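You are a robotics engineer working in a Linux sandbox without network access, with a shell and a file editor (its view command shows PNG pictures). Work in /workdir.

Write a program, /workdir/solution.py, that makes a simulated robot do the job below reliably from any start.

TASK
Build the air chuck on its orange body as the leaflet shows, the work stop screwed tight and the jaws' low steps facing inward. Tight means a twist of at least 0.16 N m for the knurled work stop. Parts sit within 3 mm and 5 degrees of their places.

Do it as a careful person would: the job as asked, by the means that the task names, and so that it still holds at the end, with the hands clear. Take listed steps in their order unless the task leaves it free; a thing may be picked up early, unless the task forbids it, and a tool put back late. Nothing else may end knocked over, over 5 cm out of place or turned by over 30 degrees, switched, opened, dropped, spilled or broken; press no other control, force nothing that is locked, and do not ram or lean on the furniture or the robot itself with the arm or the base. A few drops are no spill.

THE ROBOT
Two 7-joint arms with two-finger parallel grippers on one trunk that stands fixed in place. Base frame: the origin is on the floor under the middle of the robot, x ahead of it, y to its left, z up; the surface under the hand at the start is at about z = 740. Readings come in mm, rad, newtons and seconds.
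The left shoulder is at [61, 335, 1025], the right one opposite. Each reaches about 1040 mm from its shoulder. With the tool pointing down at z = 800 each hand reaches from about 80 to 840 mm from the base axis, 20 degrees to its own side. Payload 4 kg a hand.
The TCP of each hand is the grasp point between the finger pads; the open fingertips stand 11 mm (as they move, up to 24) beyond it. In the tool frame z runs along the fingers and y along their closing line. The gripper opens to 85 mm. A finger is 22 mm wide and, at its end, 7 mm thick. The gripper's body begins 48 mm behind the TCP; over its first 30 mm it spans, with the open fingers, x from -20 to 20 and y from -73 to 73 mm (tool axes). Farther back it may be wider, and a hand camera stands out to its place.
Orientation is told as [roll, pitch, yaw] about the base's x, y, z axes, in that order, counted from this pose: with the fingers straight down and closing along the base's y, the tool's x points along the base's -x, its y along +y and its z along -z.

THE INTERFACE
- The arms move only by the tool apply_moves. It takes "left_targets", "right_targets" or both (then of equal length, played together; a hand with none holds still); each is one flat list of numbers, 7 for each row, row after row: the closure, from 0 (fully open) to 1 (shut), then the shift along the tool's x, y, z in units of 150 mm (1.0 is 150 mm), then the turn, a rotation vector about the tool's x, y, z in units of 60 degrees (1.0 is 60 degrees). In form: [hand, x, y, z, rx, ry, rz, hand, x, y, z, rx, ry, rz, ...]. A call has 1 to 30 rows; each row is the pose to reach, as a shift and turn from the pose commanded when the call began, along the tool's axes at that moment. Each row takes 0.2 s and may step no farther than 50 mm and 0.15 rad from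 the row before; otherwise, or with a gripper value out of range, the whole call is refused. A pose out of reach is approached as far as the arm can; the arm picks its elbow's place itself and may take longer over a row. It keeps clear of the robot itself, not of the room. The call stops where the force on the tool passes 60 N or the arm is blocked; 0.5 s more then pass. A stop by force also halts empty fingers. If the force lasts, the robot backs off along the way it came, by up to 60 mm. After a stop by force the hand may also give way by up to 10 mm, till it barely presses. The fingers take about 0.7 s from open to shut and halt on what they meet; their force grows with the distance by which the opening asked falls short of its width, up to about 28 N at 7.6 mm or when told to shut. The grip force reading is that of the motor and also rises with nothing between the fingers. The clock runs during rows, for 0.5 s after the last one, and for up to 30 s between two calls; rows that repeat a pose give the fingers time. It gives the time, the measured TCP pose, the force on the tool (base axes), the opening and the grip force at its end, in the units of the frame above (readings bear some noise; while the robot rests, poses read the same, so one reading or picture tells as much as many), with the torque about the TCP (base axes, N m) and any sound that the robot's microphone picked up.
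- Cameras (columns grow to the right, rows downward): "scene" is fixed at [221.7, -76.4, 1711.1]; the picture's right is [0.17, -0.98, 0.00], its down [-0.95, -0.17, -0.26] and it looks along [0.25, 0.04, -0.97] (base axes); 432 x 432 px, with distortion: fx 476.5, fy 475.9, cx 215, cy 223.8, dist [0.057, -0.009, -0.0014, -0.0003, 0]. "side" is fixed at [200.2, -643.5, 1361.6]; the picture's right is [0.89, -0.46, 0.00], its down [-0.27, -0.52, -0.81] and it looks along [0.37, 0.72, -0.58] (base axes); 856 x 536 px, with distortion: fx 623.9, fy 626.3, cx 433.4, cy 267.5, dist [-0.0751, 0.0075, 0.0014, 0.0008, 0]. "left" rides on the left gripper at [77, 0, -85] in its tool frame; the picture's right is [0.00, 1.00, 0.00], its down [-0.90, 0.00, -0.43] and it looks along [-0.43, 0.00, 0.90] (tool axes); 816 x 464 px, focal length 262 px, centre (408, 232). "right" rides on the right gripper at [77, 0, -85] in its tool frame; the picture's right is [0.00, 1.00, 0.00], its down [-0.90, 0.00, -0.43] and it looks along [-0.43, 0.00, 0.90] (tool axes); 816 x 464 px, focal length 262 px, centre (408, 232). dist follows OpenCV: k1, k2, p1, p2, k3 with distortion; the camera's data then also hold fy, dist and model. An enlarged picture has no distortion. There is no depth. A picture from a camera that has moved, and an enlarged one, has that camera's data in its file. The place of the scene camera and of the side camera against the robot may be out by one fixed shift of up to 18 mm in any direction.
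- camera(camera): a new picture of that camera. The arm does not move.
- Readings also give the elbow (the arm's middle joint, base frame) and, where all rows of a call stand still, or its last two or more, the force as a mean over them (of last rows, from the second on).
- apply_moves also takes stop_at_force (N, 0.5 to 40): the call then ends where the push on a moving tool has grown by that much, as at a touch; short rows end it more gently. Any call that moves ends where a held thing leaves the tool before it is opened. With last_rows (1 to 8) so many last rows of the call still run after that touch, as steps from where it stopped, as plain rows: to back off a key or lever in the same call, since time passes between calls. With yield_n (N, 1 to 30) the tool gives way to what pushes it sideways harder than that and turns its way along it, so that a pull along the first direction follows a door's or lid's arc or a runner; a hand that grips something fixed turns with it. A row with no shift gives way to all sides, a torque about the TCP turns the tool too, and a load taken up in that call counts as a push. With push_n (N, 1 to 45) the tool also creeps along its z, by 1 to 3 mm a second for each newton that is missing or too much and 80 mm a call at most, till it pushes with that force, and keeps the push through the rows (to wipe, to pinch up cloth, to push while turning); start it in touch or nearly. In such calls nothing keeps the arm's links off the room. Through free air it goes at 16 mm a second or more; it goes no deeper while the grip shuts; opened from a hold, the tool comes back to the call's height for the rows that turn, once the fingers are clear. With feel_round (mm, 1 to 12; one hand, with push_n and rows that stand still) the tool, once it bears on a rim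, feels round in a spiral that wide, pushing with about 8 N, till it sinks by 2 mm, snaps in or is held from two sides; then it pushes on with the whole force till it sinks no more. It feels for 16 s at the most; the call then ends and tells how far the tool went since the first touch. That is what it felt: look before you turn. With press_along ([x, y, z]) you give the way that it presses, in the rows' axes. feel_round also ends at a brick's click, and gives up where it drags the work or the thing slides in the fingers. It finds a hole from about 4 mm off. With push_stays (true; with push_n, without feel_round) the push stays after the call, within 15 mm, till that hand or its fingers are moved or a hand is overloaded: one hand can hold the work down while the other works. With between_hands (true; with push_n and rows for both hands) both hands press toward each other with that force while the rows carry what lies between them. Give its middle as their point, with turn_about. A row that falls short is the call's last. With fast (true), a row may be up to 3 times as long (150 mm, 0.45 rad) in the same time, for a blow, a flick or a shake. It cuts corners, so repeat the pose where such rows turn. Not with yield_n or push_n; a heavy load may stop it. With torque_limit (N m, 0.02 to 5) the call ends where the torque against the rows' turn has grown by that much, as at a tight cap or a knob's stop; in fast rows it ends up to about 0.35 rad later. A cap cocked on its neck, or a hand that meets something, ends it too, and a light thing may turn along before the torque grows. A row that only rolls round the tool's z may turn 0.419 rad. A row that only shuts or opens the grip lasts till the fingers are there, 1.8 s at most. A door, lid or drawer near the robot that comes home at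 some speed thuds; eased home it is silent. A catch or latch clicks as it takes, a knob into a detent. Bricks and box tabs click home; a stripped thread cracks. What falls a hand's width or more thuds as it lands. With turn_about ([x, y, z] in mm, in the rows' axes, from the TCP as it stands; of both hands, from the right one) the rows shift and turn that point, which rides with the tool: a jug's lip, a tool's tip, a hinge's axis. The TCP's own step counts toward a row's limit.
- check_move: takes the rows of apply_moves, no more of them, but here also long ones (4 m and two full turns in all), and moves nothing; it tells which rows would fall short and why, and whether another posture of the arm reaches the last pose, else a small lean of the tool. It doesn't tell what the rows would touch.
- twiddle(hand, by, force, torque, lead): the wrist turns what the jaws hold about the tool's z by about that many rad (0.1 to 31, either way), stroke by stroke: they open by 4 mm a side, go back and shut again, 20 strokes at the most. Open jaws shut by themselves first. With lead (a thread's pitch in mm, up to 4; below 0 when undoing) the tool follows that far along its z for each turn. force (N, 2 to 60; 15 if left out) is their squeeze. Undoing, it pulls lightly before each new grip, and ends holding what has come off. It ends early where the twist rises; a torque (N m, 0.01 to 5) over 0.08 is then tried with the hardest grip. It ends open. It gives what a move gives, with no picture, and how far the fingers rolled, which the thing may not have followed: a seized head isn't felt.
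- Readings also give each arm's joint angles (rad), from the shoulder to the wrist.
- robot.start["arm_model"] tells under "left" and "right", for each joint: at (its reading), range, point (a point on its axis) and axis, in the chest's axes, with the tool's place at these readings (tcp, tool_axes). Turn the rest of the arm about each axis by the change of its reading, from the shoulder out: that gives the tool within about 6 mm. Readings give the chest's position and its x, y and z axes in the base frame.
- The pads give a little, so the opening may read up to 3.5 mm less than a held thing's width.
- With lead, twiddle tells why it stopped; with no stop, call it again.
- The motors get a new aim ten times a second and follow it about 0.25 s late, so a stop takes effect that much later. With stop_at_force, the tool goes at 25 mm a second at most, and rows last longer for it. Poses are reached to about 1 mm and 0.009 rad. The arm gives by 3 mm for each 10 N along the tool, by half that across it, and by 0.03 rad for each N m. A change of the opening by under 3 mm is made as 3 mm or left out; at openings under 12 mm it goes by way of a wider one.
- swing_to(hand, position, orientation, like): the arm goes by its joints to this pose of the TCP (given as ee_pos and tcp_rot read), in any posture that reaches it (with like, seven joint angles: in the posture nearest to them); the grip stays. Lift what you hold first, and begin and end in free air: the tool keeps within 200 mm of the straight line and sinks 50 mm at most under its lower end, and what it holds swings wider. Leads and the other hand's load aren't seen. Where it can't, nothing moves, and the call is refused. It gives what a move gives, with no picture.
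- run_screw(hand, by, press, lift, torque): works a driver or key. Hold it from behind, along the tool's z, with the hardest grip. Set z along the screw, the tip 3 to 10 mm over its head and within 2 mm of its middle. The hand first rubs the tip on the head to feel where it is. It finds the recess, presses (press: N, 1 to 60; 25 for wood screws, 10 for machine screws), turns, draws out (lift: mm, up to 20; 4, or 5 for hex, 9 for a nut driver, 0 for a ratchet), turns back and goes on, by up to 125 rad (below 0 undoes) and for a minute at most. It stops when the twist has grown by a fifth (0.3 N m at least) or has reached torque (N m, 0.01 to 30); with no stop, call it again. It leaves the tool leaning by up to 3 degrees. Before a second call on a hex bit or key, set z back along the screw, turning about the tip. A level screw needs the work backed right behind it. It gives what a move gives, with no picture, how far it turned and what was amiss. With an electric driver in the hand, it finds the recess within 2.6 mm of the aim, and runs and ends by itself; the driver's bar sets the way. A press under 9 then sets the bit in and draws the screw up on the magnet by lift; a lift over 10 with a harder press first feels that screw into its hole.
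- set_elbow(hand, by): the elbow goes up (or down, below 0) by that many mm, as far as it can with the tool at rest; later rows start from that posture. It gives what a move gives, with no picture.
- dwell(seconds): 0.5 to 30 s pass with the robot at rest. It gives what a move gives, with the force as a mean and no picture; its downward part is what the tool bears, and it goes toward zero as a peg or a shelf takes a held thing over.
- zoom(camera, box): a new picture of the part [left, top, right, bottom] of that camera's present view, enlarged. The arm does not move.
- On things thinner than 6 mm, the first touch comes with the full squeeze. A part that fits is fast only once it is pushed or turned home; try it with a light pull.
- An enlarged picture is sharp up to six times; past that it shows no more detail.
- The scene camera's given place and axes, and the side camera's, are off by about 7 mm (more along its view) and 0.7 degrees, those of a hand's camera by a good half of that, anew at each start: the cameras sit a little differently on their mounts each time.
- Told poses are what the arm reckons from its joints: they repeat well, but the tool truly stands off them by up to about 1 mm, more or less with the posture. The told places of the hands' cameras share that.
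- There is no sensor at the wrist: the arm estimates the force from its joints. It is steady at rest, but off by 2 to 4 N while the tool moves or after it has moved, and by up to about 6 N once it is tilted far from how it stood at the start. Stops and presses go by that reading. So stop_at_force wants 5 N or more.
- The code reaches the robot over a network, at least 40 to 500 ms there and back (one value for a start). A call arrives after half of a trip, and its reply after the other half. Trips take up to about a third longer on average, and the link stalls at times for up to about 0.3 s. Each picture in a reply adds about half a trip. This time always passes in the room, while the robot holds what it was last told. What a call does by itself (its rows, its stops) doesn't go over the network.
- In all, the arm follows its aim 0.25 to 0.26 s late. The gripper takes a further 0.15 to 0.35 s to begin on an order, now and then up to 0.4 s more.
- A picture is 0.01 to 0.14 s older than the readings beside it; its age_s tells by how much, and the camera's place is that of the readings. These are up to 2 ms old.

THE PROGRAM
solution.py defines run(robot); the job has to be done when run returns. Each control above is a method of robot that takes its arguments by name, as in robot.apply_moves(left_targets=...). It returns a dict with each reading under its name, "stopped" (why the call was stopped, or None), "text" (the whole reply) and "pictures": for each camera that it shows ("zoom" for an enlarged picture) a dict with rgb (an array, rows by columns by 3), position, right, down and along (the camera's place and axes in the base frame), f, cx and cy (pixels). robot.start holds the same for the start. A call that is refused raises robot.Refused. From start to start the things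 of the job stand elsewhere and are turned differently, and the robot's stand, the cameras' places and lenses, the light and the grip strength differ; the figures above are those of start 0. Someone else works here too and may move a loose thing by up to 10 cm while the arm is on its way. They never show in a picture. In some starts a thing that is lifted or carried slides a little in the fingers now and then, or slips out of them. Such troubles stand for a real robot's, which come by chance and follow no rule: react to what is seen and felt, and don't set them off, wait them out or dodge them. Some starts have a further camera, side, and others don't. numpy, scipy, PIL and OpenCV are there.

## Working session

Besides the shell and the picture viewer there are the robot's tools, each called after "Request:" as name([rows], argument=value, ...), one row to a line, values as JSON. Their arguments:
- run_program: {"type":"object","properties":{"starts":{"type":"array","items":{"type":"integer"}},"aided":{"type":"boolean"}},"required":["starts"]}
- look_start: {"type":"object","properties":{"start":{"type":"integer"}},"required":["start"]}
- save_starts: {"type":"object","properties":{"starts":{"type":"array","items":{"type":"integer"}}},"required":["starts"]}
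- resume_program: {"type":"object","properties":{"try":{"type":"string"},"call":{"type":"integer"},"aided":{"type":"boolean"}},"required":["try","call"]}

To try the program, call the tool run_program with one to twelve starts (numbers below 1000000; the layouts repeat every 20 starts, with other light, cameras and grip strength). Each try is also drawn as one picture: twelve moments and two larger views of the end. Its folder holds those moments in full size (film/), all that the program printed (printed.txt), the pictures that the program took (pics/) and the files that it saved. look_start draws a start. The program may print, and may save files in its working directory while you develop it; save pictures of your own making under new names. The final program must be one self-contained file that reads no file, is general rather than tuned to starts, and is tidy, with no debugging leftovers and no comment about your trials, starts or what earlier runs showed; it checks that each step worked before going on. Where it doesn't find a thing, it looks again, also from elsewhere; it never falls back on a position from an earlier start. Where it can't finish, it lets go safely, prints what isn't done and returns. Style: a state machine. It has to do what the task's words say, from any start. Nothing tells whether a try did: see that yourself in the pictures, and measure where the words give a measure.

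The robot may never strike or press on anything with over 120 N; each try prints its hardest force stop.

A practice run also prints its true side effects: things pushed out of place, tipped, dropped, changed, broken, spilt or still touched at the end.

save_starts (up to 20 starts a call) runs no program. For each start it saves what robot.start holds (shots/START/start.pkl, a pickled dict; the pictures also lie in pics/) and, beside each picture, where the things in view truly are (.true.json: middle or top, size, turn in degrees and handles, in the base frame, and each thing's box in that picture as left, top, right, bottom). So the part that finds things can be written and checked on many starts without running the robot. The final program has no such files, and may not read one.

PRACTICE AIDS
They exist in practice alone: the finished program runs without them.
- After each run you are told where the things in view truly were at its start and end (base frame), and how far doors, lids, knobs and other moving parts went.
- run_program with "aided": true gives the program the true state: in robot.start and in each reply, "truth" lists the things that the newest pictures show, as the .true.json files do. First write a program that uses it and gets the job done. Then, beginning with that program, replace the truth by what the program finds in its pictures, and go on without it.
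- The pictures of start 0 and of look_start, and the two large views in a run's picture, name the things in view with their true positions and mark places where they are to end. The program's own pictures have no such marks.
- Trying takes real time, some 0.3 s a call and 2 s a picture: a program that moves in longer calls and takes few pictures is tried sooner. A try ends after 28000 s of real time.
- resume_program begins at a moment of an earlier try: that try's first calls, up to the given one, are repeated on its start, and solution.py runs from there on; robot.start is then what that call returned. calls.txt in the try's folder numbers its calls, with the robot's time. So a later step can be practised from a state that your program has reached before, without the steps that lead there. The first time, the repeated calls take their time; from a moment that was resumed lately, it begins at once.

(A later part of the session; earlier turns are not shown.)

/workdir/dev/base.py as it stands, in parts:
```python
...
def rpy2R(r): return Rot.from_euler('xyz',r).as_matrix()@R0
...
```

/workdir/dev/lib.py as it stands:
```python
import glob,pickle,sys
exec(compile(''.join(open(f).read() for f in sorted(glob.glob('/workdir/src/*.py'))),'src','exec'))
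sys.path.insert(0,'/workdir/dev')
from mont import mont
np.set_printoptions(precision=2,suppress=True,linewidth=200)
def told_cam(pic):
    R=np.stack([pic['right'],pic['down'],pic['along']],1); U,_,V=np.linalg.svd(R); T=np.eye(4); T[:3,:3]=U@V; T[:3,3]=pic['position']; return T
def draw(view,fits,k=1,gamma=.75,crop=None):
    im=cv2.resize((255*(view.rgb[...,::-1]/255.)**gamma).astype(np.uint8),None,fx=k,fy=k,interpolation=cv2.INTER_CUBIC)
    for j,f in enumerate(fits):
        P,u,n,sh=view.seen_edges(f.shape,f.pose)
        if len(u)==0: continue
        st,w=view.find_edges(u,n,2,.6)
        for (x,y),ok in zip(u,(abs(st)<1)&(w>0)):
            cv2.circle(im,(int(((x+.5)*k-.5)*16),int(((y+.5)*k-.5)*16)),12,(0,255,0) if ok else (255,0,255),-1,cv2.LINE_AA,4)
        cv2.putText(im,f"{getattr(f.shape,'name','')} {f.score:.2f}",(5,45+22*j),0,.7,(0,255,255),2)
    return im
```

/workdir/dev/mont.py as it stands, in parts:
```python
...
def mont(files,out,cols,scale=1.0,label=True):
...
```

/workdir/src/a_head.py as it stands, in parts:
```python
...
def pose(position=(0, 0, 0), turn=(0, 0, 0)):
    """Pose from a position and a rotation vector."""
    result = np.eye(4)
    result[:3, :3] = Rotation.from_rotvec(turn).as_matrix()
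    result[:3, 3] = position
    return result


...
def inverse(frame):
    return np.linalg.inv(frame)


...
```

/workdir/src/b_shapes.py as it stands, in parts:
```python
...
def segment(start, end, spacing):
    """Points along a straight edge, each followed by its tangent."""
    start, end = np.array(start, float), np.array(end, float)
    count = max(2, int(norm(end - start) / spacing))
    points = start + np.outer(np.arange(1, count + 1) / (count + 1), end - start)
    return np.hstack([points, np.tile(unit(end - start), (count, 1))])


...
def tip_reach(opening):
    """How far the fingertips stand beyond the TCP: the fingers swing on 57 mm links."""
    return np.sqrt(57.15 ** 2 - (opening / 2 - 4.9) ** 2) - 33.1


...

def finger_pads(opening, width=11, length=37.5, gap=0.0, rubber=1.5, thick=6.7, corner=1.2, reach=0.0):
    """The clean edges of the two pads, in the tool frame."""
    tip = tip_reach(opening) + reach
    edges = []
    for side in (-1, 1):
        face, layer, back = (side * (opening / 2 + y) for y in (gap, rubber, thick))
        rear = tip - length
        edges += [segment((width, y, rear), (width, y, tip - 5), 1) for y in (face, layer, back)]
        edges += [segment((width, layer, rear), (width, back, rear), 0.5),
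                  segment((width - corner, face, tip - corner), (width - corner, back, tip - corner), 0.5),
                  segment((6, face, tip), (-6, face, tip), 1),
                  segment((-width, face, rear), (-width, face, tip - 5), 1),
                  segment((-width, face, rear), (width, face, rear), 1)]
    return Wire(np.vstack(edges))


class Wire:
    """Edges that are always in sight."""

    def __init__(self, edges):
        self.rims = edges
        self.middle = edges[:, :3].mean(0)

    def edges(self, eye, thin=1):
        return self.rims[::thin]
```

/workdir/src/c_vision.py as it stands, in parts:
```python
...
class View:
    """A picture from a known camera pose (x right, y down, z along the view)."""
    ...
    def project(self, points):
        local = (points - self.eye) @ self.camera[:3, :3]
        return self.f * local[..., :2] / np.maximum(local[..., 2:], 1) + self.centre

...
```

View /workdir/start0/pics/000_scene.png

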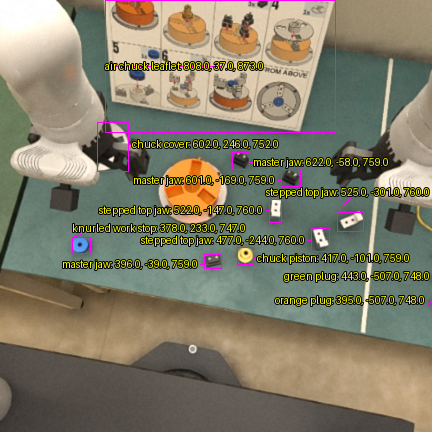

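View /workdir/start0/pics/000_left.png

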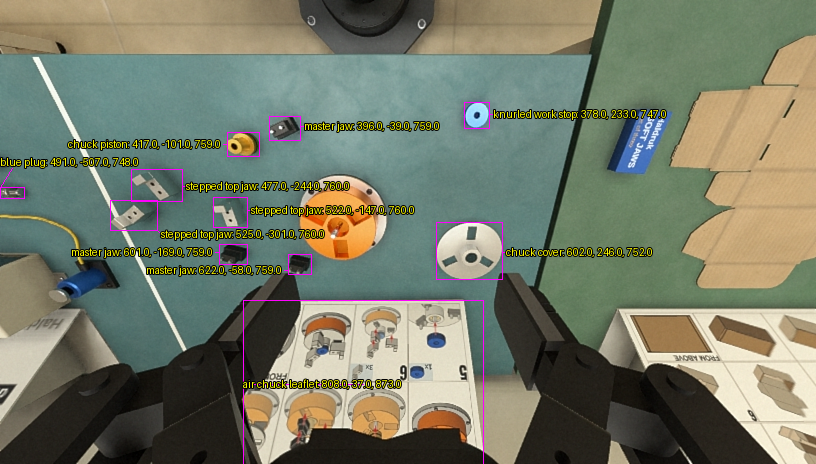

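View /workdir/start0/pics/000_side.png

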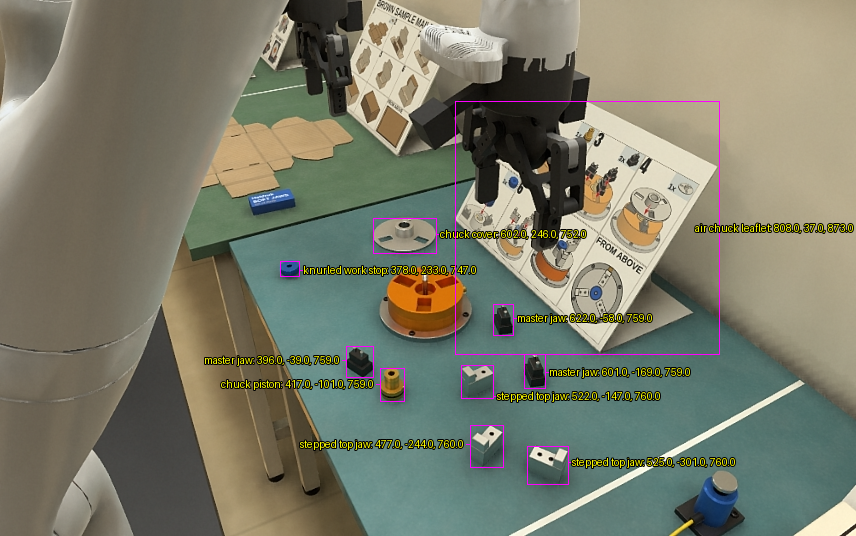

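```bash
cd /workdir && cat solution.py; ls runs runs/005_start0 | head -40; cat dev/mont.py; python3 - <<'E'
import json,glob
print(open(glob.glob('shots/0/pics/*left*.true.json')[0]).read()[:2500])
E
```

```text
import numpy as np, cv2, pickle
from scipy.spatial.transform import Rotation as Rot
R0=np.diag([-1.,1,-1])
def rpy2R(r): return Rot.from_euler('xyz',r).as_matrix()@R0
def R2rpy(R): return Rot.from_matrix(R@R0).as_euler('xyz')
def down(yaw,pitch=0,roll=0): return rpy2R([roll,pitch,yaw])
class Arm:
    def __init__(s,robot,hand):
        s.r=robot; s.h=hand; s.last=robot.start
        s.p=np.array(robot.start[hand+'_ee_pos']); s.R=rpy2R(robot.start[hand+'_tcp_rot'])
        s.g=1-min(85,robot.start[hand+'_grip_width'])/85
    def meas(s): return np.array(s.last[s.h+'_ee_pos']), rpy2R(s.last[s.h+'_tcp_rot'])
    def sync(s): s.p,s.R=s.meas()
    def row(s,p,R,g):
        return [float(np.clip(g,0,1))]+list(s.R.T@(np.array(p)-s.p)/150)+list(Rot.from_matrix(s.R.T@R).as_rotvec()/(np.pi/3))
    def go(s,p=None,R=None,g=None,step=40,rstep=0.14,hold=0,**kw):
        p=s.p if p is None else np.array(p,float); R=s.R if R is None else R; g=s.g if g is None else g
        rv=Rot.from_matrix(s.R.T@R).as_rotvec()
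        n=int(max(1,np.ceil(np.linalg.norm(p-s.p)/step),np.ceil(np.linalg.norm(rv)/rstep)))
        P=[(s.p+(p-s.p)*i/n, s.R@Rot.from_rotvec(rv*i/n).as_matrix()) for i in range(1,n+1)]+[(p,R)]*hold
        while P:
            c,P=P[:30],P[30:]
            rows=sum([s.row(a,b,g) for a,b in c],[])
            s.last=s.r.apply_moves(**{s.h+'_targets':[float(x) for x in rows]},**kw)
            s.p,s.R=c[-1]; s.g=g
            mp,mR=s.meas()
            if s.last['stopped'] or np.linalg.norm(mp-s.p)>4 or Rot.from_matrix(mR.T@s.R).magnitude()>0.025:
                print('SHORT',s.last['stopped'],[l for l in s.last['text'].split('\n') if not l.startswith(('left_','right_','chest','clock'))])
                s.sync(); break
        return s.last
    def show(s,tag=''):
        l=s.last; h=s.h
        print(tag,'t',l['clock'],'cmd',np.round(s.p,1),np.round(R2rpy(s.R),3),'pos',l[h+'_ee_pos'],l[h+'_tcp_rot'],'F',l[h+'_ft_force'],'M',l[h+'_moment'],'w',l[h+'_grip_width'],l[h+'_grip_force'],'q',l[h+'_joint angles'],'stop',l['stopped'])
def proj(pic,P):
    d=np.array(P,float)-pic['position']; z=d@pic['along']
    return np.stack([pic['cx']+pic['f']*(d@pic['right'])/z, pic['cy']+pic.get('fy',pic['f'])*(d@pic['down'])/z],-1)
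CAM=np.array([77,0,-85.]); AX=np.array([-0.4315,0,0.9021])
LOG=[]
def snap(robot,A,name,c,rad,full=False):
    p,R=A.meas()
    pic=dict(position=p+R@CAM,along=R@AX,right=R[:,1],down=R@np.array([-0.9021,0,-0.4315]),f=262.3,cx=408,cy=232)
    if full: pic=robot.camera(camera=A.h)['pictures'][A.h]
    u=proj(pic,c); h=max(39,rad*pic['f']/((np.array(c)-pic['position'])@pic['along'])); w=h*816/464
    box=np.clip([u[0]-w,u[1]-h,u[0]+w,u[1]+h],0,[816,464,816,464])
    z=robot.zoom(camera=A.h,box=[int(b) for b in box])['pictures']['zoom']
    LOG.append(dict(name=name,hand=A.h,c=c,pic=pic if full else None,zoom=z,pos=A.last[A.h+'_ee_pos'],rot=A.last[A.h+'_tcp_rot'],q=A.last[A.h+'_joint angles'],w=A.last[A.h+'_grip_width']))
    pickle.dump(LOG,open('log.pkl','wb'))
def look(robot,A,name,c,yaw,pitch,dist,rad,off=0.0):
    R=down(yaw,pitch)
    ax=Rot.from_rotvec([0,off,0]).apply(AX)
    p=np.array(c)-R@(CAM+ax*dist)
    A.go(p,R,hold=4); A.show(name)
    snap(robot,A,name,c,rad)
def run(robot):
    L=Arm(robot,'left'); Rr=Arm(robot,'right')
    views=[(0,0.2,0.25),(0,-0.45,0),(0,0,0),(0.9,-0.3,0),(1.6,0,0),(2.4,-0.3,0),(3.14,0,0),(4.0,0,0),(4.7,0,0)]
    for k,(name,c,rad,dist) in enumerate([('body',[537,25,780],72,220),('cover',[602,246,752],64,200),('stop',[378,233,747],25,190)]):
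        for y,pi,off in (views if k%2==0 else views[::-1]):
            look(robot,L,name,c,y,pi,dist,rad,off)
    L.go([450,300,950],down(2.4))
    for g in (0,0.4,0.7,0.8,1.0):
        L.go(g=g,hold=5); L.show('fingers')
        p,R=L.meas(); snap(robot,L,'fingers',p,40,True)
    L.go([450,300,1050],g=0)
    for k,(name,c,rad,dist) in enumerate([('body',[537,25,780],72,220),('top',[477,-244,760],30,200),('master',[601,-169,759],28,200),('piston',[417,-101,759],28,200)]):
        for y,pi,off in (views if k%2==0 else views[::-1]):
            look(robot,Rr,name,c,-y,pi,dist,rad,off)
    Rr.go([450,-300,950],down(0))
    for g in (0,0.4,0.7,0.8,1.0):
        Rr.go(g=g,hold=5); Rr.show('fingers')
        p,R=Rr.meas(); snap(robot,Rr,'fingers',p,40,True)
runs:
002_start0
003_start0
004_start0
005_start0

runs/005_start0:
calls.txt
film
film.png
log.pkl
pics
printed.txt
solution.py
import sys,cv2,numpy as np
def mont(files,out,cols,scale=1.0,label=True):
    ims=[cv2.imread(f) if isinstance(f,str) else f for f in files]
    h=max(i.shape[0] for i in ims); w=max(i.shape[1] for i in ims)
    T=[]
    for i,f in zip(ims,files):
        t=np.zeros((h,w,3),np.uint8); t[:i.shape[0],:i.shape[1]]=i
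        if scale!=1: t=cv2.resize(t,None,fx=scale,fy=scale,interpolation=cv2.INTER_AREA if scale<1 else cv2.INTER_CUBIC)
        if label and isinstance(f,str): cv2.putText(t,f.split('/')[-1][:-4],(3,14),0,0.5,(0,255,255),1)
        T.append(t)
    while len(T)%cols: T.append(np.zeros_like(T[0]))
    cv2.imwrite(out,np.vstack([np.hstack(T[i:i+cols]) for i in range(0,len(T),cols)]))
if __name__=='__main__':
    mont(sys.argv[4:],sys.argv[1],int(sys.argv[2]),float(sys.argv[3]))
{"time_s": 0.0, "things": [{"name": "chuck piston", "centre": [417.0, -101.0, 759.0], "size": [30.0, 30.0, 37.0], "yaw": -8.0, "tilt": 0, "foot_top_z": [740.0, 777.0], "box": [227, 132, 259, 156]}, {"name": "chuck cover", "centre": [602.0, 246.0, 752.0], "size": [115.0, 115.0, 24.0], "yaw": -31.0, "tilt": 0, "foot_top_z": [740.0, 764.0], "box": [436, 222, 502, 279]}, {"name": "master jaw", "centre": [601.0, -169.0, 759.0], "size": [31.0, 20.0, 38.0], "yaw": 72.0, "tilt": 0, "foot_top_z": [740.0, 778.0], "box": [219, 244, 247, 264]}, {"name": "stepped top jaw", "centre": [522.0, -147.0, 760.0], "size": [40.0, 18.0, 40.0], "yaw": -177.0, "tilt": 0, "foot_top_z": [740.0, 780.0], "box": [213, 197, 247, 227]}, {"name": "master jaw", "centre": [396.0, -39.0, 759.0], "size": [31.0, 20.0, 38.0], "yaw": 113.0, "tilt": 0, "foot_top_z": [740.0, 778.0], "box": [269, 116, 300, 140]}, {"name": "stepped top jaw", "centre": [477.0, -244.0, 760.0], "size": [40.0, 18.0, 40.0], "yaw": -156.0, "tilt": 0, "foot_top_z": [740.0, 780.0], "box": [131, 169, 182, 201]}, {"name": "master jaw", "centre": [622.0, -58.0, 759.0], "size": [31.0, 20.0, 38.0], "yaw": -107.0, "tilt": 0, "foot_top_z": [740.0, 778.0], "box": [288, 254, 311, 274]}, {"name": "stepped top jaw", "centre": [525.0, -301.0, 760.0], "size": [40.0, 18.0, 40.0],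 "yaw": -57.0, "tilt": 0, "foot_top_z": [740.0, 780.0], "box": [110, 200, 157, 230]}, {"name": "knurled work stop", "centre": [378.0, 233.0, 747.0], "size": [31.0, 31.0, 14.0], "yaw": -164.0, "tilt": 0, "foot_top_z": [740.0, 754.0], "box": [464, 102, 489, 128]}, {"name": "blue plug", "centre": [491.0, -507.0, 748.0], "size": [17.0, 17.0, 57.0], "yaw": 0.0, "tilt": 90, "foot_top_z": [738.0, 759.0], "box": [0, 187, 24, 198]}, {"name": "green plug", "centre": [443.0, -507.0, 748.0], "size": [17.0, 17.0, 57.0], "yaw": 0.0, "tilt": 90, "foot_top_z": [738.0, 759.0]}, {"name": "orange plug", "centre": [395.0, -507.0, 748.0], "size": [17.0, 17.0, 57.0], "yaw": 0.0, "tilt": 90, "foot_top_z": [738.0, 759.0]}, {"name": "air chuck leaflet", "centre": [808.0, 37.0, 873.0], "size": [420.0, 193.0, 265.0], "yaw": -89.0, "tilt": 0, "foot_top_z": [740.0, 1005.0], "box": [243, 300, 483, 464]}]}
```

```bash
cd /workdir && python3 - <<'E'
import re
s=open('src/b_shapes.py').read()
s=s.replace("** 2) - 33.1","** 2) - 31.95")
old=s[s.index("def finger_pads"):s.index("class Wire")]
new='''def finger_pads(opening):
    """The clean edges of the two pads, in the tool frame."""
    tip, width, corner = tip_reach(opening), 10.97, 1.34
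    rear, edges = tip - 37.4, []
    for side in (-1, 1):
        face, layer, back = (side * (opening / 2 + y) for y in (0.06, 1.63, 6.68))
        edges += [segment((width, y, rear), (width, y, tip - 5), 1) for y in (face, layer, back)]
        edges += [segment((width, layer, rear), (width, back, rear), 0.5),
                  segment((width - corner, face, tip - corner), (width - corner, back, tip - corner), 0.5),
                  segment((6, face, tip), (-6, face, tip), 1),
                  segment((-width, face, rear), (-width, face, tip - 5), 1),
                  segment((-width, face, rear), (width, face, rear), 1)]
    return Wire(np.vstack(edges))


'''
s=s.replace(old,new)
open('src/b_shapes.py','w').write(s)
E
cat > dev/t5.py <<'E'
from lib import *
from base import rpy2R
ims=[]
for n in range(20):
    d=pickle.load(open(f'shots/{n}/start.pkl','rb'))
    for h in ('left','right'):
        pic=d['pictures'][h]; T=pose(d[h+'_ee_pos']); T[:3,:3]=rpy2R(d[h+'_tcp_rot'])
        M=inverse(T)@told_cam(pic)
        if n<20: print(n,h,M[:3,3],np.round(M[:3,2],3),pic['f'],d[h+'_ee_pos'],d['chest position'])
        v=View(pic,told_cam(pic))
        X,Y=np.meshgrid(np.arange(900,200,-2.),np.arange(550,-600,-2.),indexing='ij')
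        u=v.project(np.stack([X,Y,750+0*X],-1)).astype(np.float32)
        ims.append(cv2.remap(pic['rgb'][...,::-1].copy(),u[...,0],u[...,1],cv2.INTER_LINEAR))
mont(ims[:20],'tmp/m.png',4,0.8); mont(ims[20:],'tmp/m2.png',4,0.8)
E
python3 dev/t5.py
```

```text
0 left [ 77.63  -0.22 -85.36] [-0.43 -0.    0.9 ] 262.3 [440.8, 132.2, 1072.4] [0.1, 0.2, 1025.0]
0 right [ 76.83  -1.25 -85.45] [-0.43 -0.    0.9 ] 262.3 [480.9, -252.7, 1080.9] [0.1, 0.2, 1025.0]
1 left [ 77.3  -0.1 -85.4] [-0.43 -0.    0.9 ] 262.3 [492.3, 229.2, 1014.8] [0.1, -0.1, 1024.9]
1 right [ 75.9   -0.82 -85.7 ] [-0.43  0.    0.9 ] 262.3 [442.9, -122.9, 1068.0] [0.1, -0.1, 1024.9]
2 left [ 76.43  -0.2  -85.05] [-0.43  0.    0.9 ] 262.3 [487.4, 240.5, 1014.5] [-0.1, 0.1, 1025.0]
2 right [ 76.7   0.7 -85.5] [-0.43  0.    0.9 ] 262.3 [437.3, -142.3, 1056.4] [-0.1, 0.1, 1025.0]
3 left [ 76.51   0.08 -85.48] [-0.43 -0.    0.9 ] 262.3 [444.2, 116.5, 1050.1] [-0.1, -0.0, 1024.8]
3 right [ 76.93   0.9  -85.55] [-0.43 -0.    0.9 ] 262.3 [477.6, -260.3, 1031.4] [-0.1, -0.0, 1024.8]
4 left [ 76.6   -0.35 -85.3 ] [-0.43 -0.    0.9 ] 262.3 [526.6, 132.2, 1026.4] [0.1, -0.1, 1024.9]
4 right [ 76.7    0.85 -85.5 ] [-0.43 -0.    0.9 ] 262.3 [525.6, -380.7, 1036.6] [0.1, -0.1, 1024.9]
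5 left [ 76.5    0.28 -85.5 ] [-0.43 -0.    0.9 ] 262.3 [375.1, 30.3, 1026.8] [0.1, 0.0, 1024.8]
5 right [ 78.03   0.42 -85.96] [-0.43 -0.    0.9 ] 262.3 [467.2, -433.0, 1036.2] [0.1, 0.0, 1024.8]
6 left [ 77.1   -0.17 -85.4 ] [-0.43 -0.    0.9 ] 262.3 [444.0, 120.1, 1041.4] [-0.0, 0.1, 1024.9]
6 right [ 76.   -0.4 -85.4] [-0.43 -0.    0.9 ] 262.3 [540.3, -384.0, 1027.0] [-0.0, 0.1, 1024.9]
7 left [ 77.1   -0.39 -85.4 ] [-0.43 -0.    0.9 ] 262.3 [466.3, 277.8, 1072.1] [-0.0, 0.3, 1024.8]
7 right [ 76.   -0.6 -85.5] [-0.43  0.    0.9 ] 262.3 [440.5, -132.2, 1055.6] [-0.0, 0.3, 1024.8]
8 left [ 76.9   -0.52 -85.2 ] [-0.43  0.    0.9 ] 262.3 [462.5, 284.5, 1060.9] [-0.2, 0.0, 1024.9]
8 right [ 75.7   -0.05 -85.6 ] [-0.43  0.    0.9 ] 262.3 [374.2, -35.2, 1068.8] [-0.2, 0.0, 1024.9]
9 left [ 76.8    0.23 -85.4 ] [-0.43  0.    0.9 ] 262.3 [453.9, 75.5, 1090.9] [-0.2, 0.1, 1024.8]
9 right [ 77.53   0.18 -85.66] [-0.43  0.    0.9 ] 262.3 [484.7, -398.2, 1056.0] [-0.2, 0.1, 1024.8]
10 left [ 76.5  -0.1 -85.1] [-0.43 -0.    0.9 ] 262.3 [427.6, 168.7, 1096.7] [0.1, -0.0, 1024.9]
10 right [ 76.5   1.  -85.5] [-0.43 -0.    0.9 ] 262.3 [422.6, -180.9, 1109.1] [0.1, -0.0, 1024.9]
11 left [ 77.3   0.5 -85.3] [-0.43 -0.    0.9 ] 262.3 [437.5, 143.0, 1065.4] [-0.1, 0.0, 1024.7]
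11 right [ 77.7   -0.63 -85.3 ] [-0.43 -0.    0.9 ] 262.3 [424.2, -177.3, 1069.8] [-0.1, 0.0, 1024.7]
12 left [ 77.16  -0.15 -85.27] [-0.43  0.    0.9 ] 262.3 [438.9, 135.0, 1074.2] [0.1, 0.1, 1024.8]
12 right [ 76.23  -0.25 -85.35] [-0.43  0.    0.9 ] 262.3 [439.3, -320.4, 1047.5] [0.1, 0.1, 1024.8]
13 left [ 76.6   0.3 -85.3] [-0.43 -0.    0.9 ] 262.3 [434.6, 150.8, 1087.4] [-0.2, 0.0, 1024.8]
13 right [ 77.87   0.58 -85.35] [-0.43  0.    0.9 ] 262.3 [507.8, -190.8, 1028.9] [-0.2, 0.0, 1024.8]
14 left [ 76.23  -0.37 -85.35] [-0.43  0.    0.9 ] 262.3 [420.3, 186.8, 1117.2] [0.0, 0.1, 1024.8]
14 right [ 76.33   1.   -85.75] [-0.43  0.    0.9 ] 262.3 [509.4, -189.7, 1049.7] [0.0, 0.1, 1024.8]
15 left [ 77.2    0.18 -85.3 ] [-0.43  0.    0.9 ] 262.3 [527.0, 132.9, 1023.1] [-0.0, 0.0, 1024.8]
15 right [ 77.3   -0.75 -85.4 ] [-0.43  0.    0.9 ] 262.3 [478.2, -256.5, 1030.6] [-0.0, 0.0, 1024.8]
16 left [ 76.5   -0.43 -85.3 ] [-0.43 -0.    0.9 ] 262.3 [456.9, 294.2, 1047.6] [0.1, -0.2, 1024.7]
16 right [ 76.2    0.92 -85.8 ] [-0.43  0.    0.9 ] 262.3 [526.3, -135.8, 1032.8] [0.1, -0.2, 1024.7]
17 left [ 77.    0.7 -85.7] [-0.43 -0.    0.9 ] 262.3 [425.2, 174.8, 1064.4] [-0.0, 0.1, 1024.8]
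17 right [ 77.7  -0.4 -85.7] [-0.43 -0.    0.9 ] 262.3 [505.3, -200.0, 1034.6] [-0.0, 0.1, 1024.8]
18 left [ 77.1   0.4 -85.2] [-0.43 -0.    0.9 ] 262.3 [440.7, 131.1, 1101.1] [0.1, -0.1, 1024.6]
18 right [ 77.4   -0.68 -85.3 ] [-0.43  0.    0.9 ] 262.3 [471.1, -270.6, 1055.8] [0.1, -0.1, 1024.6]
19 left [ 76.3   0.2 -85.4] [-0.43 -0.    0.9 ] 262.3 [438.8, 137.0, 1053.0] [-0.0, -0.0, 1024.8]
19 right [ 77.03   1.05 -85.75] [-0.43 -0.    0.9 ] 262.3 [487.4, -240.2, 1014.9] [-0.0, -0.0, 1024.8]
```

View /workdir/tmp/m.png

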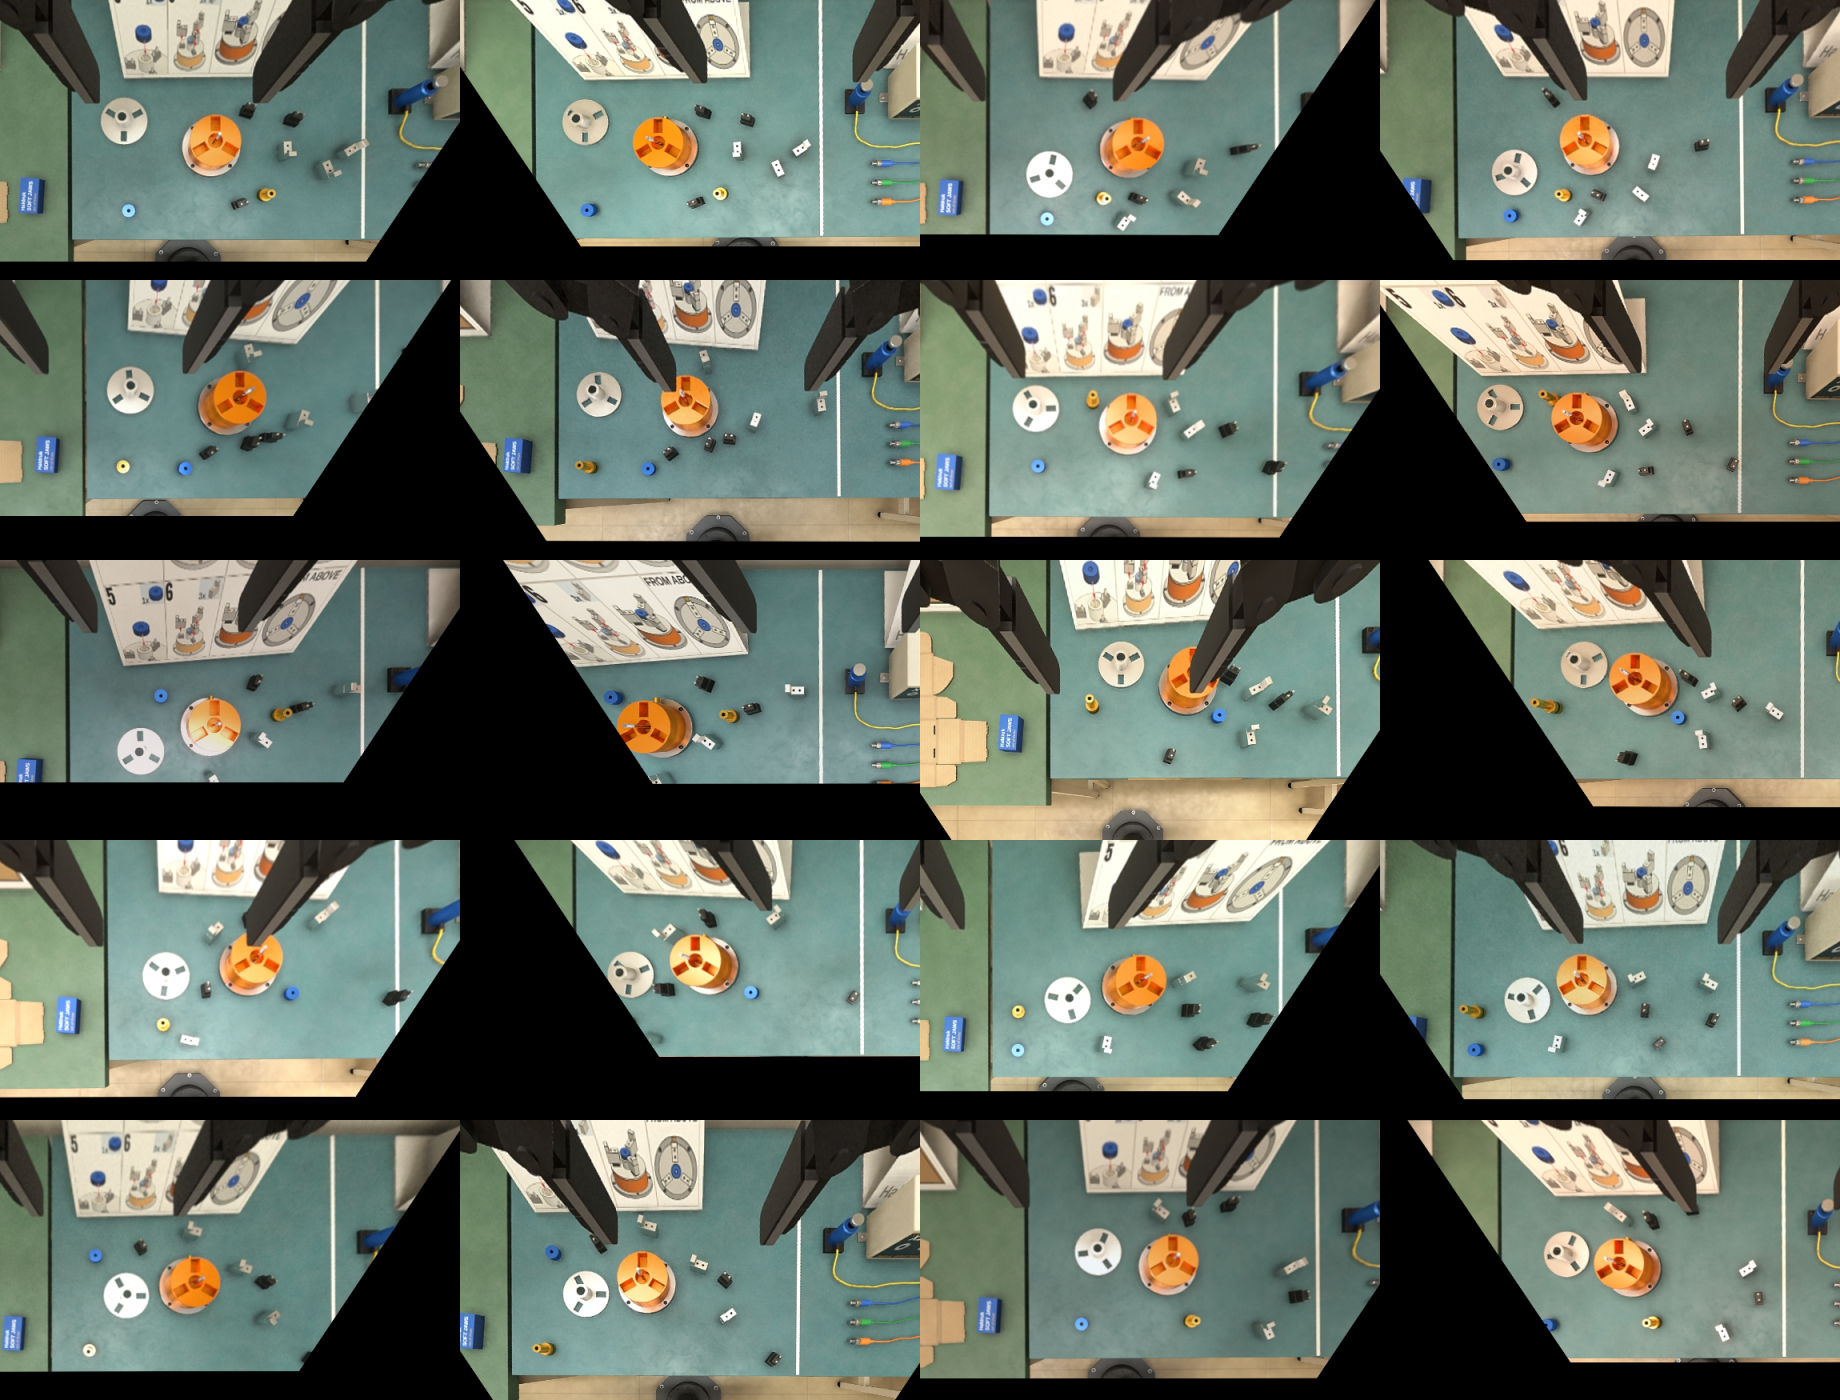

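```bash
cd /workdir && cut -c1-200 runs/005_start0/printed.txt | head -50; python3 - <<'E'
import pickle
d=pickle.load(open('/workdir/shots/0/start.pkl','rb'))
print(d.keys()); print(d['text']); print(d['arm_model']['left'])
E
```

```text
body t 2.8 cmd [596.4  25.  901.4] [0.  0.2 0. ] pos [596.5, 25.1, 901.1] [0.002, 0.202, 0.004] F [-1.3, -1.5, 1.0] M [0.2, -0.21, 0.0] w 85.2 0.1 q [0.349, 1.065, -0.447, 0.653, 0.274, 1.642, 2.524] 
body t 5.9 cmd [471.5  25.  874.4] [ 0.   -0.45  0.  ] pos [471.2, 25.2, 874.7] [0.004, -0.451, 0.002] F [-0.4, 0.2, -2.3] M [-0.04, -0.13, -0.1] w 85.2 0.0 q [0.808, 0.515, -0.035, 1.913, 0.75, 0.525
body t 8.3 cmd [519.1  25.  893.5] [0. 0. 0.] pos [518.7, 25.0, 893.7] [-0.001, 0.0, -0.003] F [-0.6, -1.4, -0.5] M [0.16, -0.06, 0.02] w 85.2 0.1 q [0.335, 0.752, -0.464, 1.333, 0.342, 1.134, 2.311] 
body t 11.3 cmd [505.5 -14.7 883.1] [ 0.  -0.3  0.9] pos [505.3, -14.8, 883.6] [-0.002, -0.302, 0.902] F [-2.3, 1.4, -0.8] M [-0.2, -0.27, -0.15] w 85.2 0.1 q [0.77, 0.773, -0.094, 1.292, 0.398, 1.162
body t 14.0 cmd [537.5   7.1 893.5] [0.  0.  1.6] pos [537.2, 7.2, 894.0] [-0.002, 0.002, 1.599] F [0.1, -1.1, -1.0] M [0.13, 0.06, 0.09] w 85.2 0.1 q [0.55, 0.759, -0.082, 1.232, 0.063, 1.152, 0.908]
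body t 16.9 cmd [574.4  -9.2 883.1] [ 0.  -0.3  2.4] pos [573.9, -9.2, 883.4] [0.0, -0.299, 2.4] F [-0.8, -1.0, 0.4] M [0.17, -0.22, -0.11] w 85.2 0.1 q [0.621, 1.192, 0.113, 0.38, -0.056, 1.866, 0.17
body t 19.6 cmd [554.9  25.  893.5] [0.   0.   3.14] pos [554.6, 25.2, 893.7] [-0.002, -0.005, 3.138] F [-1.1, -0.7, -0.2] M [0.15, -0.15, -0.08] w 85.2 0.1 q [0.681, 0.775, 0.26, 1.21, -0.195, 1.185,
body t 22.5 cmd [548.7  38.6 893.5] [ 0.     0.    -2.283] pos [549.0, 38.7, 893.5] [0.002, 0.0, -2.285] F [0.9, 0.8, -1.1] M [-0.17, 0.04, -0.01] w 85.2 0.0 q [0.775, 0.764, 0.461, 1.279, -0.34, 1.17
body t 25.3 cmd [537.2  42.9 893.5] [ 0.     0.    -1.583] pos [536.9, 42.6, 893.4] [0.003, 0.005, -1.585] F [0.7, 0.5, -1.4] M [-0.07, 0.07, 0.07] w 85.2 0.0 q [0.876, 0.768, 0.627, 1.335, -0.45, 1.1
cover t 28.0 cmd [602.1 255.3 847.4] [ 0.     0.    -1.583] pos [602.0, 255.1, 847.5] [0.0, 0.004, -1.585] F [0.2, -0.7, -1.4] M [-0.02, 0.05, 0.02] w 85.2 0.1 q [0.473, 0.806, 0.611, 1.431, -0.49, 1.
cover t 30.7 cmd [608.1 253.  847.4] [ 0.     0.    -2.283] pos [608.1, 252.5, 847.3] [-0.003, 0.002, -2.281] F [-1.4, 1.0, 0.6] M [-0.11, -0.26, 0.02] w 85.2 0.1 q [0.375, 0.787, 0.429, 1.398, -0.346
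cover t 33.6 cmd [611.3 246.  847.4] [0.   0.   3.14] pos [611.3, 246.2, 847.4] [0.0, -0.001, 3.14] F [0.0, 2.3, -1.2] M [-0.35, -0.02, 0.05] w 85.2 0.1 q [0.258, 0.773, 0.199, 1.375, -0.162, 1.011, -
cover t 36.3 cmd [629.3 221.  840.4] [ 0.  -0.3  2.4] pos [629.5, 221.6, 840.5] [-0.003, -0.297, 2.403] F [-0.4, -1.0, -0.7] M [0.15, -0.07, -0.05] w 85.2 0.1 q [0.291, 1.031, 0.086, 0.876, 0.07, 1.49
cover t 39.2 cmd [602.3 236.7 847.4] [0.  0.  1.6] pos [602.4, 237.1, 847.5] [-0.004, 0.0, 1.6] F [0.3, 0.4, -0.5] M [-0.09, 0.15, -0.01] w 85.2 0.0 q [0.077, 0.763, -0.162, 1.403, 0.136, 0.983, 1.271
cover t 42.0 cmd [578.9 217.  840.4] [ 0.  -0.3  0.9] pos [578.7, 216.8, 841.1] [0.002, -0.3, 0.902] F [-0.3, -0.2, -2.0] M [0.08, -0.1, -0.03] w 85.2 0.0 q [0.288, 0.696, -0.143, 1.623, 0.534, 0.819,
cover t 44.9 cmd [592.7 246.  847.4] [0. 0. 0.] pos [592.5, 245.7, 847.9] [0.0, 0.002, 0.003] F [-0.6, -1.3, -1.4] M [0.18, -0.01, 0.08] w 85.2 0.0 q [-0.166, 0.82, -0.585, 1.431, 0.487, 1.038, 2.616]
cover t 47.5 cmd [552.1 246.  833.9] [ 0.   -0.45  0.  ] pos [552.2, 246.3, 834.6] [0.005, -0.448, 0.0] F [-0.7, 0.9, -1.4] M [-0.07, -0.16, -0.07] w 85.2 0.1 q [0.213, 0.534, -0.024, 2.094, 0.997, 0.
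cover t 50.7 cmd [661.3 246.  853.4] [0.  0.2 0. ] pos [661.0, 246.1, 853.7] [0.002, 0.197, -0.002] F [-0.2, 1.0, -1.1] M [-0.26, -0.02, 0.18] w 85.2 0.1 q [-0.065, 1.114, -0.621, 0.771, 0.494, 1.564,
stop t 53.4 cmd [437.3 233.  838.4] [0.  0.2 0. ] pos [436.8, 233.0, 838.7] [0.002, 0.197, -0.002] F [0.3, 0.3, 0.1] M [0.05, -0.06, 0.02] w 85.2 0.0 q [-0.239, 0.721, -0.71, 1.785, 0.443, 1.016, 2.48
SHORT None ['left hand out of reach, approached as far as the arm can: row 5 (row 5: joint 4 at its end (1 is at the shoulder); short by 21.0 mm and 0.122 rad)', "left joints allow a turn about the to
stop t 56.2 cmd [355.5 232.7 826.4] [ 0.002 -0.318  0.002] pos [355.5, 232.7, 826.4] [0.002, -0.318, 0.002] F [-0.8, 1.2, -0.3] M [-0.17, -0.09, -0.13] w 85.2 0.0 q [0.232, 0.347, -0.276, 2.527, 1.609
stop t 59.3 cmd [373.  233.  833.4] [0. 0. 0.] pos [373.5, 233.0, 833.4] [0.0, 0.0, -0.002] F [-1.3, -0.5, 0.0] M [0.04, -0.22, -0.08] w 85.2 0.1 q [-0.279, 0.541, -0.782, 2.173, 0.627, 0.665, 2.199] 
stop t 62.2 cmd [359.2 209.3 828.1] [ 0.  -0.3  0.9] pos [360.1, 209.8, 828.4] [-0.003, -0.3, 0.897] F [-0.5, 1.8, -2.4] M [-0.24, -0.08, -0.13] w 85.2 0.0 q [0.641, 0.426, -0.03, 2.271, 0.649, 0.532,
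stop t 65.1 cmd [378.1 228.  833.4] [0.  0.  1.6] pos [379.5, 228.1, 833.8] [-0.002, 0.002, 1.597] F [-1.3, -0.5, -0.7] M [0.21, -0.18, 0.09] w 85.2 0.1 q [0.178, 0.421, -0.161, 2.168, 0.12, 0.559, 1.
stop t 68.0 cmd [400.3 212.5 828.1] [ 0.  -0.3  2.4] pos [401.0, 213.4, 828.2] [0.0, -0.297, 2.396] F [-0.5, 0.4, -0.4] M [0.01, -0.08, 0.01] w 85.2 0.1 q [0.492, 0.621, 0.124, 1.834, 0.038, 0.969, 0.
stop t 70.8 cmd [383.  233.  833.4] [0.   0.   3.14] pos [383.8, 233.6, 833.5] [0.0, 0.0, 3.138] F [-0.4, 0.8, -0.5] M [-0.09, -0.11, 0.02] w 85.2 0.0 q [0.482, 0.421, 0.255, 2.171, -0.194, 0.571, -0.
stop t 73.8 cmd [381.3 236.8 833.4] [ 0.     0.    -2.283] pos [381.8, 237.3, 833.1] [0.001, 0.0, -2.285] F [-0.3, 1.4, -0.8] M [-0.21, -0.08, -0.06] w 85.2 0.1 q [0.675, 0.443, 0.524, 2.189, -0.391, 
stop t 76.5 cmd [378.1 238.  833.4] [ 0.     0.    -1.583] pos [378.3, 238.1, 833.2] [0.007, -0.003, -1.587] F [-0.7, 0.8, -1.3] M [-0.08, -0.09, 0.03] w 85.2 0.0 q [0.813, 0.469, 0.714, 2.21, -0.532,
fingers t 82.4 cmd [450. 300. 950.] [0.  0.  2.4] pos [450.5, 300.0, 949.6] [0.0, 0.003, 2.4] F [-1.5, -1.1, -1.0] M [0.21, -0.28, 0.12] w 85.2 0.0 q [0.278, 0.302, 0.265, 1.84, -0.094, 1.009, 0.768] 
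fingers t 85.1 cmd [450. 300. 950.] [0.  0.  2.4] pos [450.5, 300.1, 949.6] [0.0, 0.003, 2.4] F [-1.5, -1.0, -1.0] M [0.2, -0.28, 0.13] w 51.2 0.0 q [0.278, 0.302, 0.265, 1.84, -0.094, 1.009, 0.768] s
fingers t 87.6 cmd [450. 300. 950.] [0.  0.  2.4] pos [450.5, 300.1, 949.6] [0.0, 0.003, 2.4] F [-1.5, -1.0, -1.0] M [0.2, -0.29, 0.12] w 25.2 0.0 q [0.278, 0.302, 0.265, 1.84, -0.094, 1.009, 0.768] s
fingers t 90.1 cmd [450. 300. 950.] [0.  0.  2.4] pos [450.5, 300.1, 949.6] [0.0, 0.003, 2.4] F [-1.5, -1.0, -1.0] M [0.2, -0.29, 0.12] w 17.2 0.1 q [0.278, 0.302, 0.265, 1.84, -0.094, 1.009, 0.768] s
fingers t 92.6 cmd [450. 300. 950.] [0.  0.  2.4] pos [450.5, 300.0, 949.6] [0.0, 0.003, 2.4] F [-1.5, -0.9, -0.9] M [0.19, -0.3, 0.12] w 0.0 20.6 q [0.278, 0.302, 0.265, 1.84, -0.094, 1.009, 0.768] s
body t 97.3 cmd [596.4  25.  901.4] [0.  0.2 0. ] pos [596.4, 25.3, 901.6] [0.004, 0.199, 0.0] F [-3.1, 0.0, -1.4] M [0.04, -0.4, -0.1] w 85.2 0.0 q [0.401, 1.211, -0.853, 0.417, 0.649, 1.792, 2.409] 
body t 100.4 cmd [471.5  25.  874.4] [ 0.   -0.45  0.  ] pos [471.1, 24.7, 874.5] [0.002, -0.449, -0.003] F [2.2, -1.4, -1.7] M [0.05, 0.26, -0.03] w 85.2 0.1 q [0.572, 0.642, -0.503, 1.773, 1.025, 0.
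body t 102.7 cmd [519.1  25.  893.5] [0. 0. 0.] pos [518.4, 25.0, 892.9] [-0.002, 0.002, 0.004] F [-2.2, -0.2, -1.0] M [-0.01, -0.14, -0.1] w 85.2 0.0 q [0.307, 0.895, -0.764, 1.194, 0.6, 1.276, 2.1] 
body t 105.7 cmd [505.5  64.7 883.1] [-0.  -0.3 -0.9] pos [505.1, 65.0, 882.8] [0.0, -0.301, -0.899] F [1.4, -0.9, -0.8] M [0.03, 0.33, -0.03] w 85.2 0.1 q [0.695, 0.895, -0.407, 1.105, 0.621, 1.335, 
body t 108.5 cmd [537.5  42.9 893.5] [ 0.   0.  -1.6] pos [537.5, 43.1, 893.0] [0.0, -0.002, -1.599] F [-1.6, 0.0, -0.3] M [0.04, -0.07, -0.21] w 85.2 0.1 q [0.485, 0.869, -0.398, 1.073, 0.318, 1.257,
SHORT None ['right hand out of reach, approached as far as the arm can: row 7 (row 7: joint 4, 6 at its end (1 is at the shoulder); short by 6.0 mm and 0.122 rad)', "right joints allow a turn about th
body t 110.9 cmd [569.   56.8 883.9] [-0.018 -0.255 -2.281] pos [569.0, 56.8, 883.9] [-0.018, -0.255, -2.281] F [-2.5, 0.7, -1.0] M [-0.21, -0.3, 0.09] w 85.2 0.0 q [0.654, 1.311, -0.201, 0.11, 0.229,
body t 114.2 cmd [554.9  25.  893.5] [ 0.    0.   -3.14] pos [554.9, 25.1, 894.3] [0.005, 0.0, 3.14] F [-1.7, 0.9, -1.1] M [-0.13, -0.14, -0.25] w 85.2 0.0 q [0.574, 0.843, -0.11, 1.061, 0.093, 1.244,
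body t 117.2 cmd [548.7  11.4 893.5] [0.    0.    2.283] pos [549.0, 11.3, 893.8] [0.003, 0.0, 2.285] F [-1.1, 0.3, 0.5] M [-0.06, -0.08, -0.16] w 85.2 0.0 q [0.637, 0.805, 0.061, 1.134, -0.047, 1.208
body t 120.0 cmd [537.2   7.1 893.5] [0.    0.    1.583] pos [537.0, 6.7, 894.4] [0.0, 0.002, 1.583] F [-1.1, 1.4, -0.4] M [-0.23, -0.04, -0.04] w 85.2 0.1 q [0.731, 0.777, 0.236, 1.201, -0.175, 1.183
top t 123.0 cmd [ 477.1 -253.3  855.4] [0.    0.    1.583] pos [476.2, -253.7, 857.1] [0.0, 0.004, 1.583] F [-0.6, 0.7, -1.3] M [-0.13, 0.18, 0.13] w 85.2 0.0 q [0.358, 0.511, 0.25, 1.871, -0.169, 0.7
top t 125.7 cmd [ 483.1 -251.   855.4] [0.    0.    2.283] pos [482.6, -250.8, 857.3] [0.002, 0.005, 2.281] F [-1.1, -0.4, -1.6] M [-0.04, -0.11, -0.24] w 85.2 0.0 q [0.232, 0.518, 0.066, 1.843, -0.03
top t 128.7 cmd [ 486.3 -244.   855.4] [ 0.    0.   -3.14] pos [486.2, -244.3, 857.3] [0.007, 0.0, -3.141] F [-0.8, -0.3, -0.9] M [-0.06, -0.03, -0.28] w 85.2 0.0 q [0.068, 0.539, -0.188, 1.82, 0.145,
top t 131.5 cmd [ 504.3 -219.   848.4] [ 0.  -0.3 -2.4] pos [503.7, -219.3, 849.9] [0.004, -0.3, -2.403] F [-2.9, -0.1, -1.0] M [-0.01, -0.4, -0.05] w 85.2 0.1 q [0.147, 0.778, -0.311, 1.449, 0.335, 1
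top t 134.6 cmd [ 477.3 -234.7  855.4] [ 0.   0.  -1.6] pos [476.8, -234.6, 857.5] [-0.003, -0.005, -1.601] F [-0.7, 0.9, -0.9] M [-0.13, 0.01, -0.11] w 85.2 0.1 q [-0.18, 0.602, -0.599, 1.829, 0.443,
top t 137.4 cmd [ 453.9 -215.   848.4] [-0.  -0.3 -0.9] pos [453.6, -215.4, 850.0] [0.0, -0.307, -0.901] F [0.6, 0.3, -1.8] M [-0.08, 0.07, -0.07] w 85.2 0.1 q [0.086, 0.569, -0.59, 1.997, 0.871, 0.84
top t 140.4 cmd [ 467.7 -244.   855.4] [0. 0. 0.] pos [467.3, -244.3, 857.1] [-0.002, 0.001, -0.003] F [-1.3, 0.2, 0.7] M [0.12, 0.03, -0.16] w 85.2 0.0 q [-0.426, 0.735, -0.991, 1.862, 0.747, 0.972, 
dict_keys(['stopped', 'text', 'clock', 'left_ee_pos', 'left_tcp_rot', 'left_ft_force', 'left_moment', 'left_grip_width', 'left_grip_force', 'left_joint angles', 'left_elbow', 'right_ee_pos', 'right_tcp_rot', 'right_ft_force', 'right_moment', 'right_grip_width', 'right_grip_force', 'right_joint angles', 'right_elbow', 'chest position', 'chest axes', 'pictures', 'arm_model'])
clock: 0.0
left_ee_pos: [440.8, 132.2, 1072.4]
left_tcp_rot: [-0.002, -0.002, 0.002]
left_ft_force: [0.0, 0.0, 0.0]
left_moment: [0.0, 0.0, 0.0]
left_grip_width: 85.2
left_grip_force: 0.1
left_joint angles: [0.105, 0.33, -0.529, 1.422, 0.166, 1.431, 2.506]
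left_elbow: [192.9, 321.8, 1424.0]
right_ee_pos: [480.9, -252.7, 1080.9]
right_tcp_rot: [0.0, -0.002, 0.002]
right_ft_force: [0.0, 0.0, 0.0]
right_moment: [0.0, 0.0, 0.0]
right_grip_width: 85.2
right_grip_force: 0.1
right_joint angles: [-0.532, 0.508, -1.185, 1.393, 0.468, 1.545, 2.527]
right_elbow: [227.1, -439.1, 1395.1]
chest position: [0.1, 0.2, 1025.0]
chest axes: [[1.0, 0.0004, 0.0], [-0.0004, 1.0, 0.0], [0.0, 0.0, 1.0]]
{'at': [0.10524, 0.32952, -0.52953, 1.42297, 0.16598, 1.43134, 2.50594], 'range': [[-3.05433, 3.05433], [-2.19911, 2.19911], [-3.05433, 3.05433], [0.03491, 2.53073], [-3.05433, 3.05433], [-2.04204, 2.04204], [-3.05433, 3.05433]], 'point': [[60.0, 330.0, -128.4], [60.6, 335.3, 0.0], [128.9, 334.5, 199.1], [193.0, 322.2, 399.2], [355.8, 194.8, 371.7], [440.2, 132.5, 357.2], [440.4, 132.2, 189.7]], 'axis': [[0.0, 0.0, -1.0], [0.105, 0.9945, 0.0], [0.3217, -0.034, 0.9462], [0.5659, 0.8081, -0.1634], [0.7982, -0.5866, -0.1368], [0.5922, 0.8058, 0.0002], [0.0019, -0.0012, -1.0]], 'slides': [False, False, False, False, False, False, False], 'tcp': [440.7, 132.0, 47.7], 'tool_axes': [[-1.0, -0.0018, -0.0019], [-0.0018, 1.0, -0.0012], [0.0019, -0.0012, -1.0]]}
```

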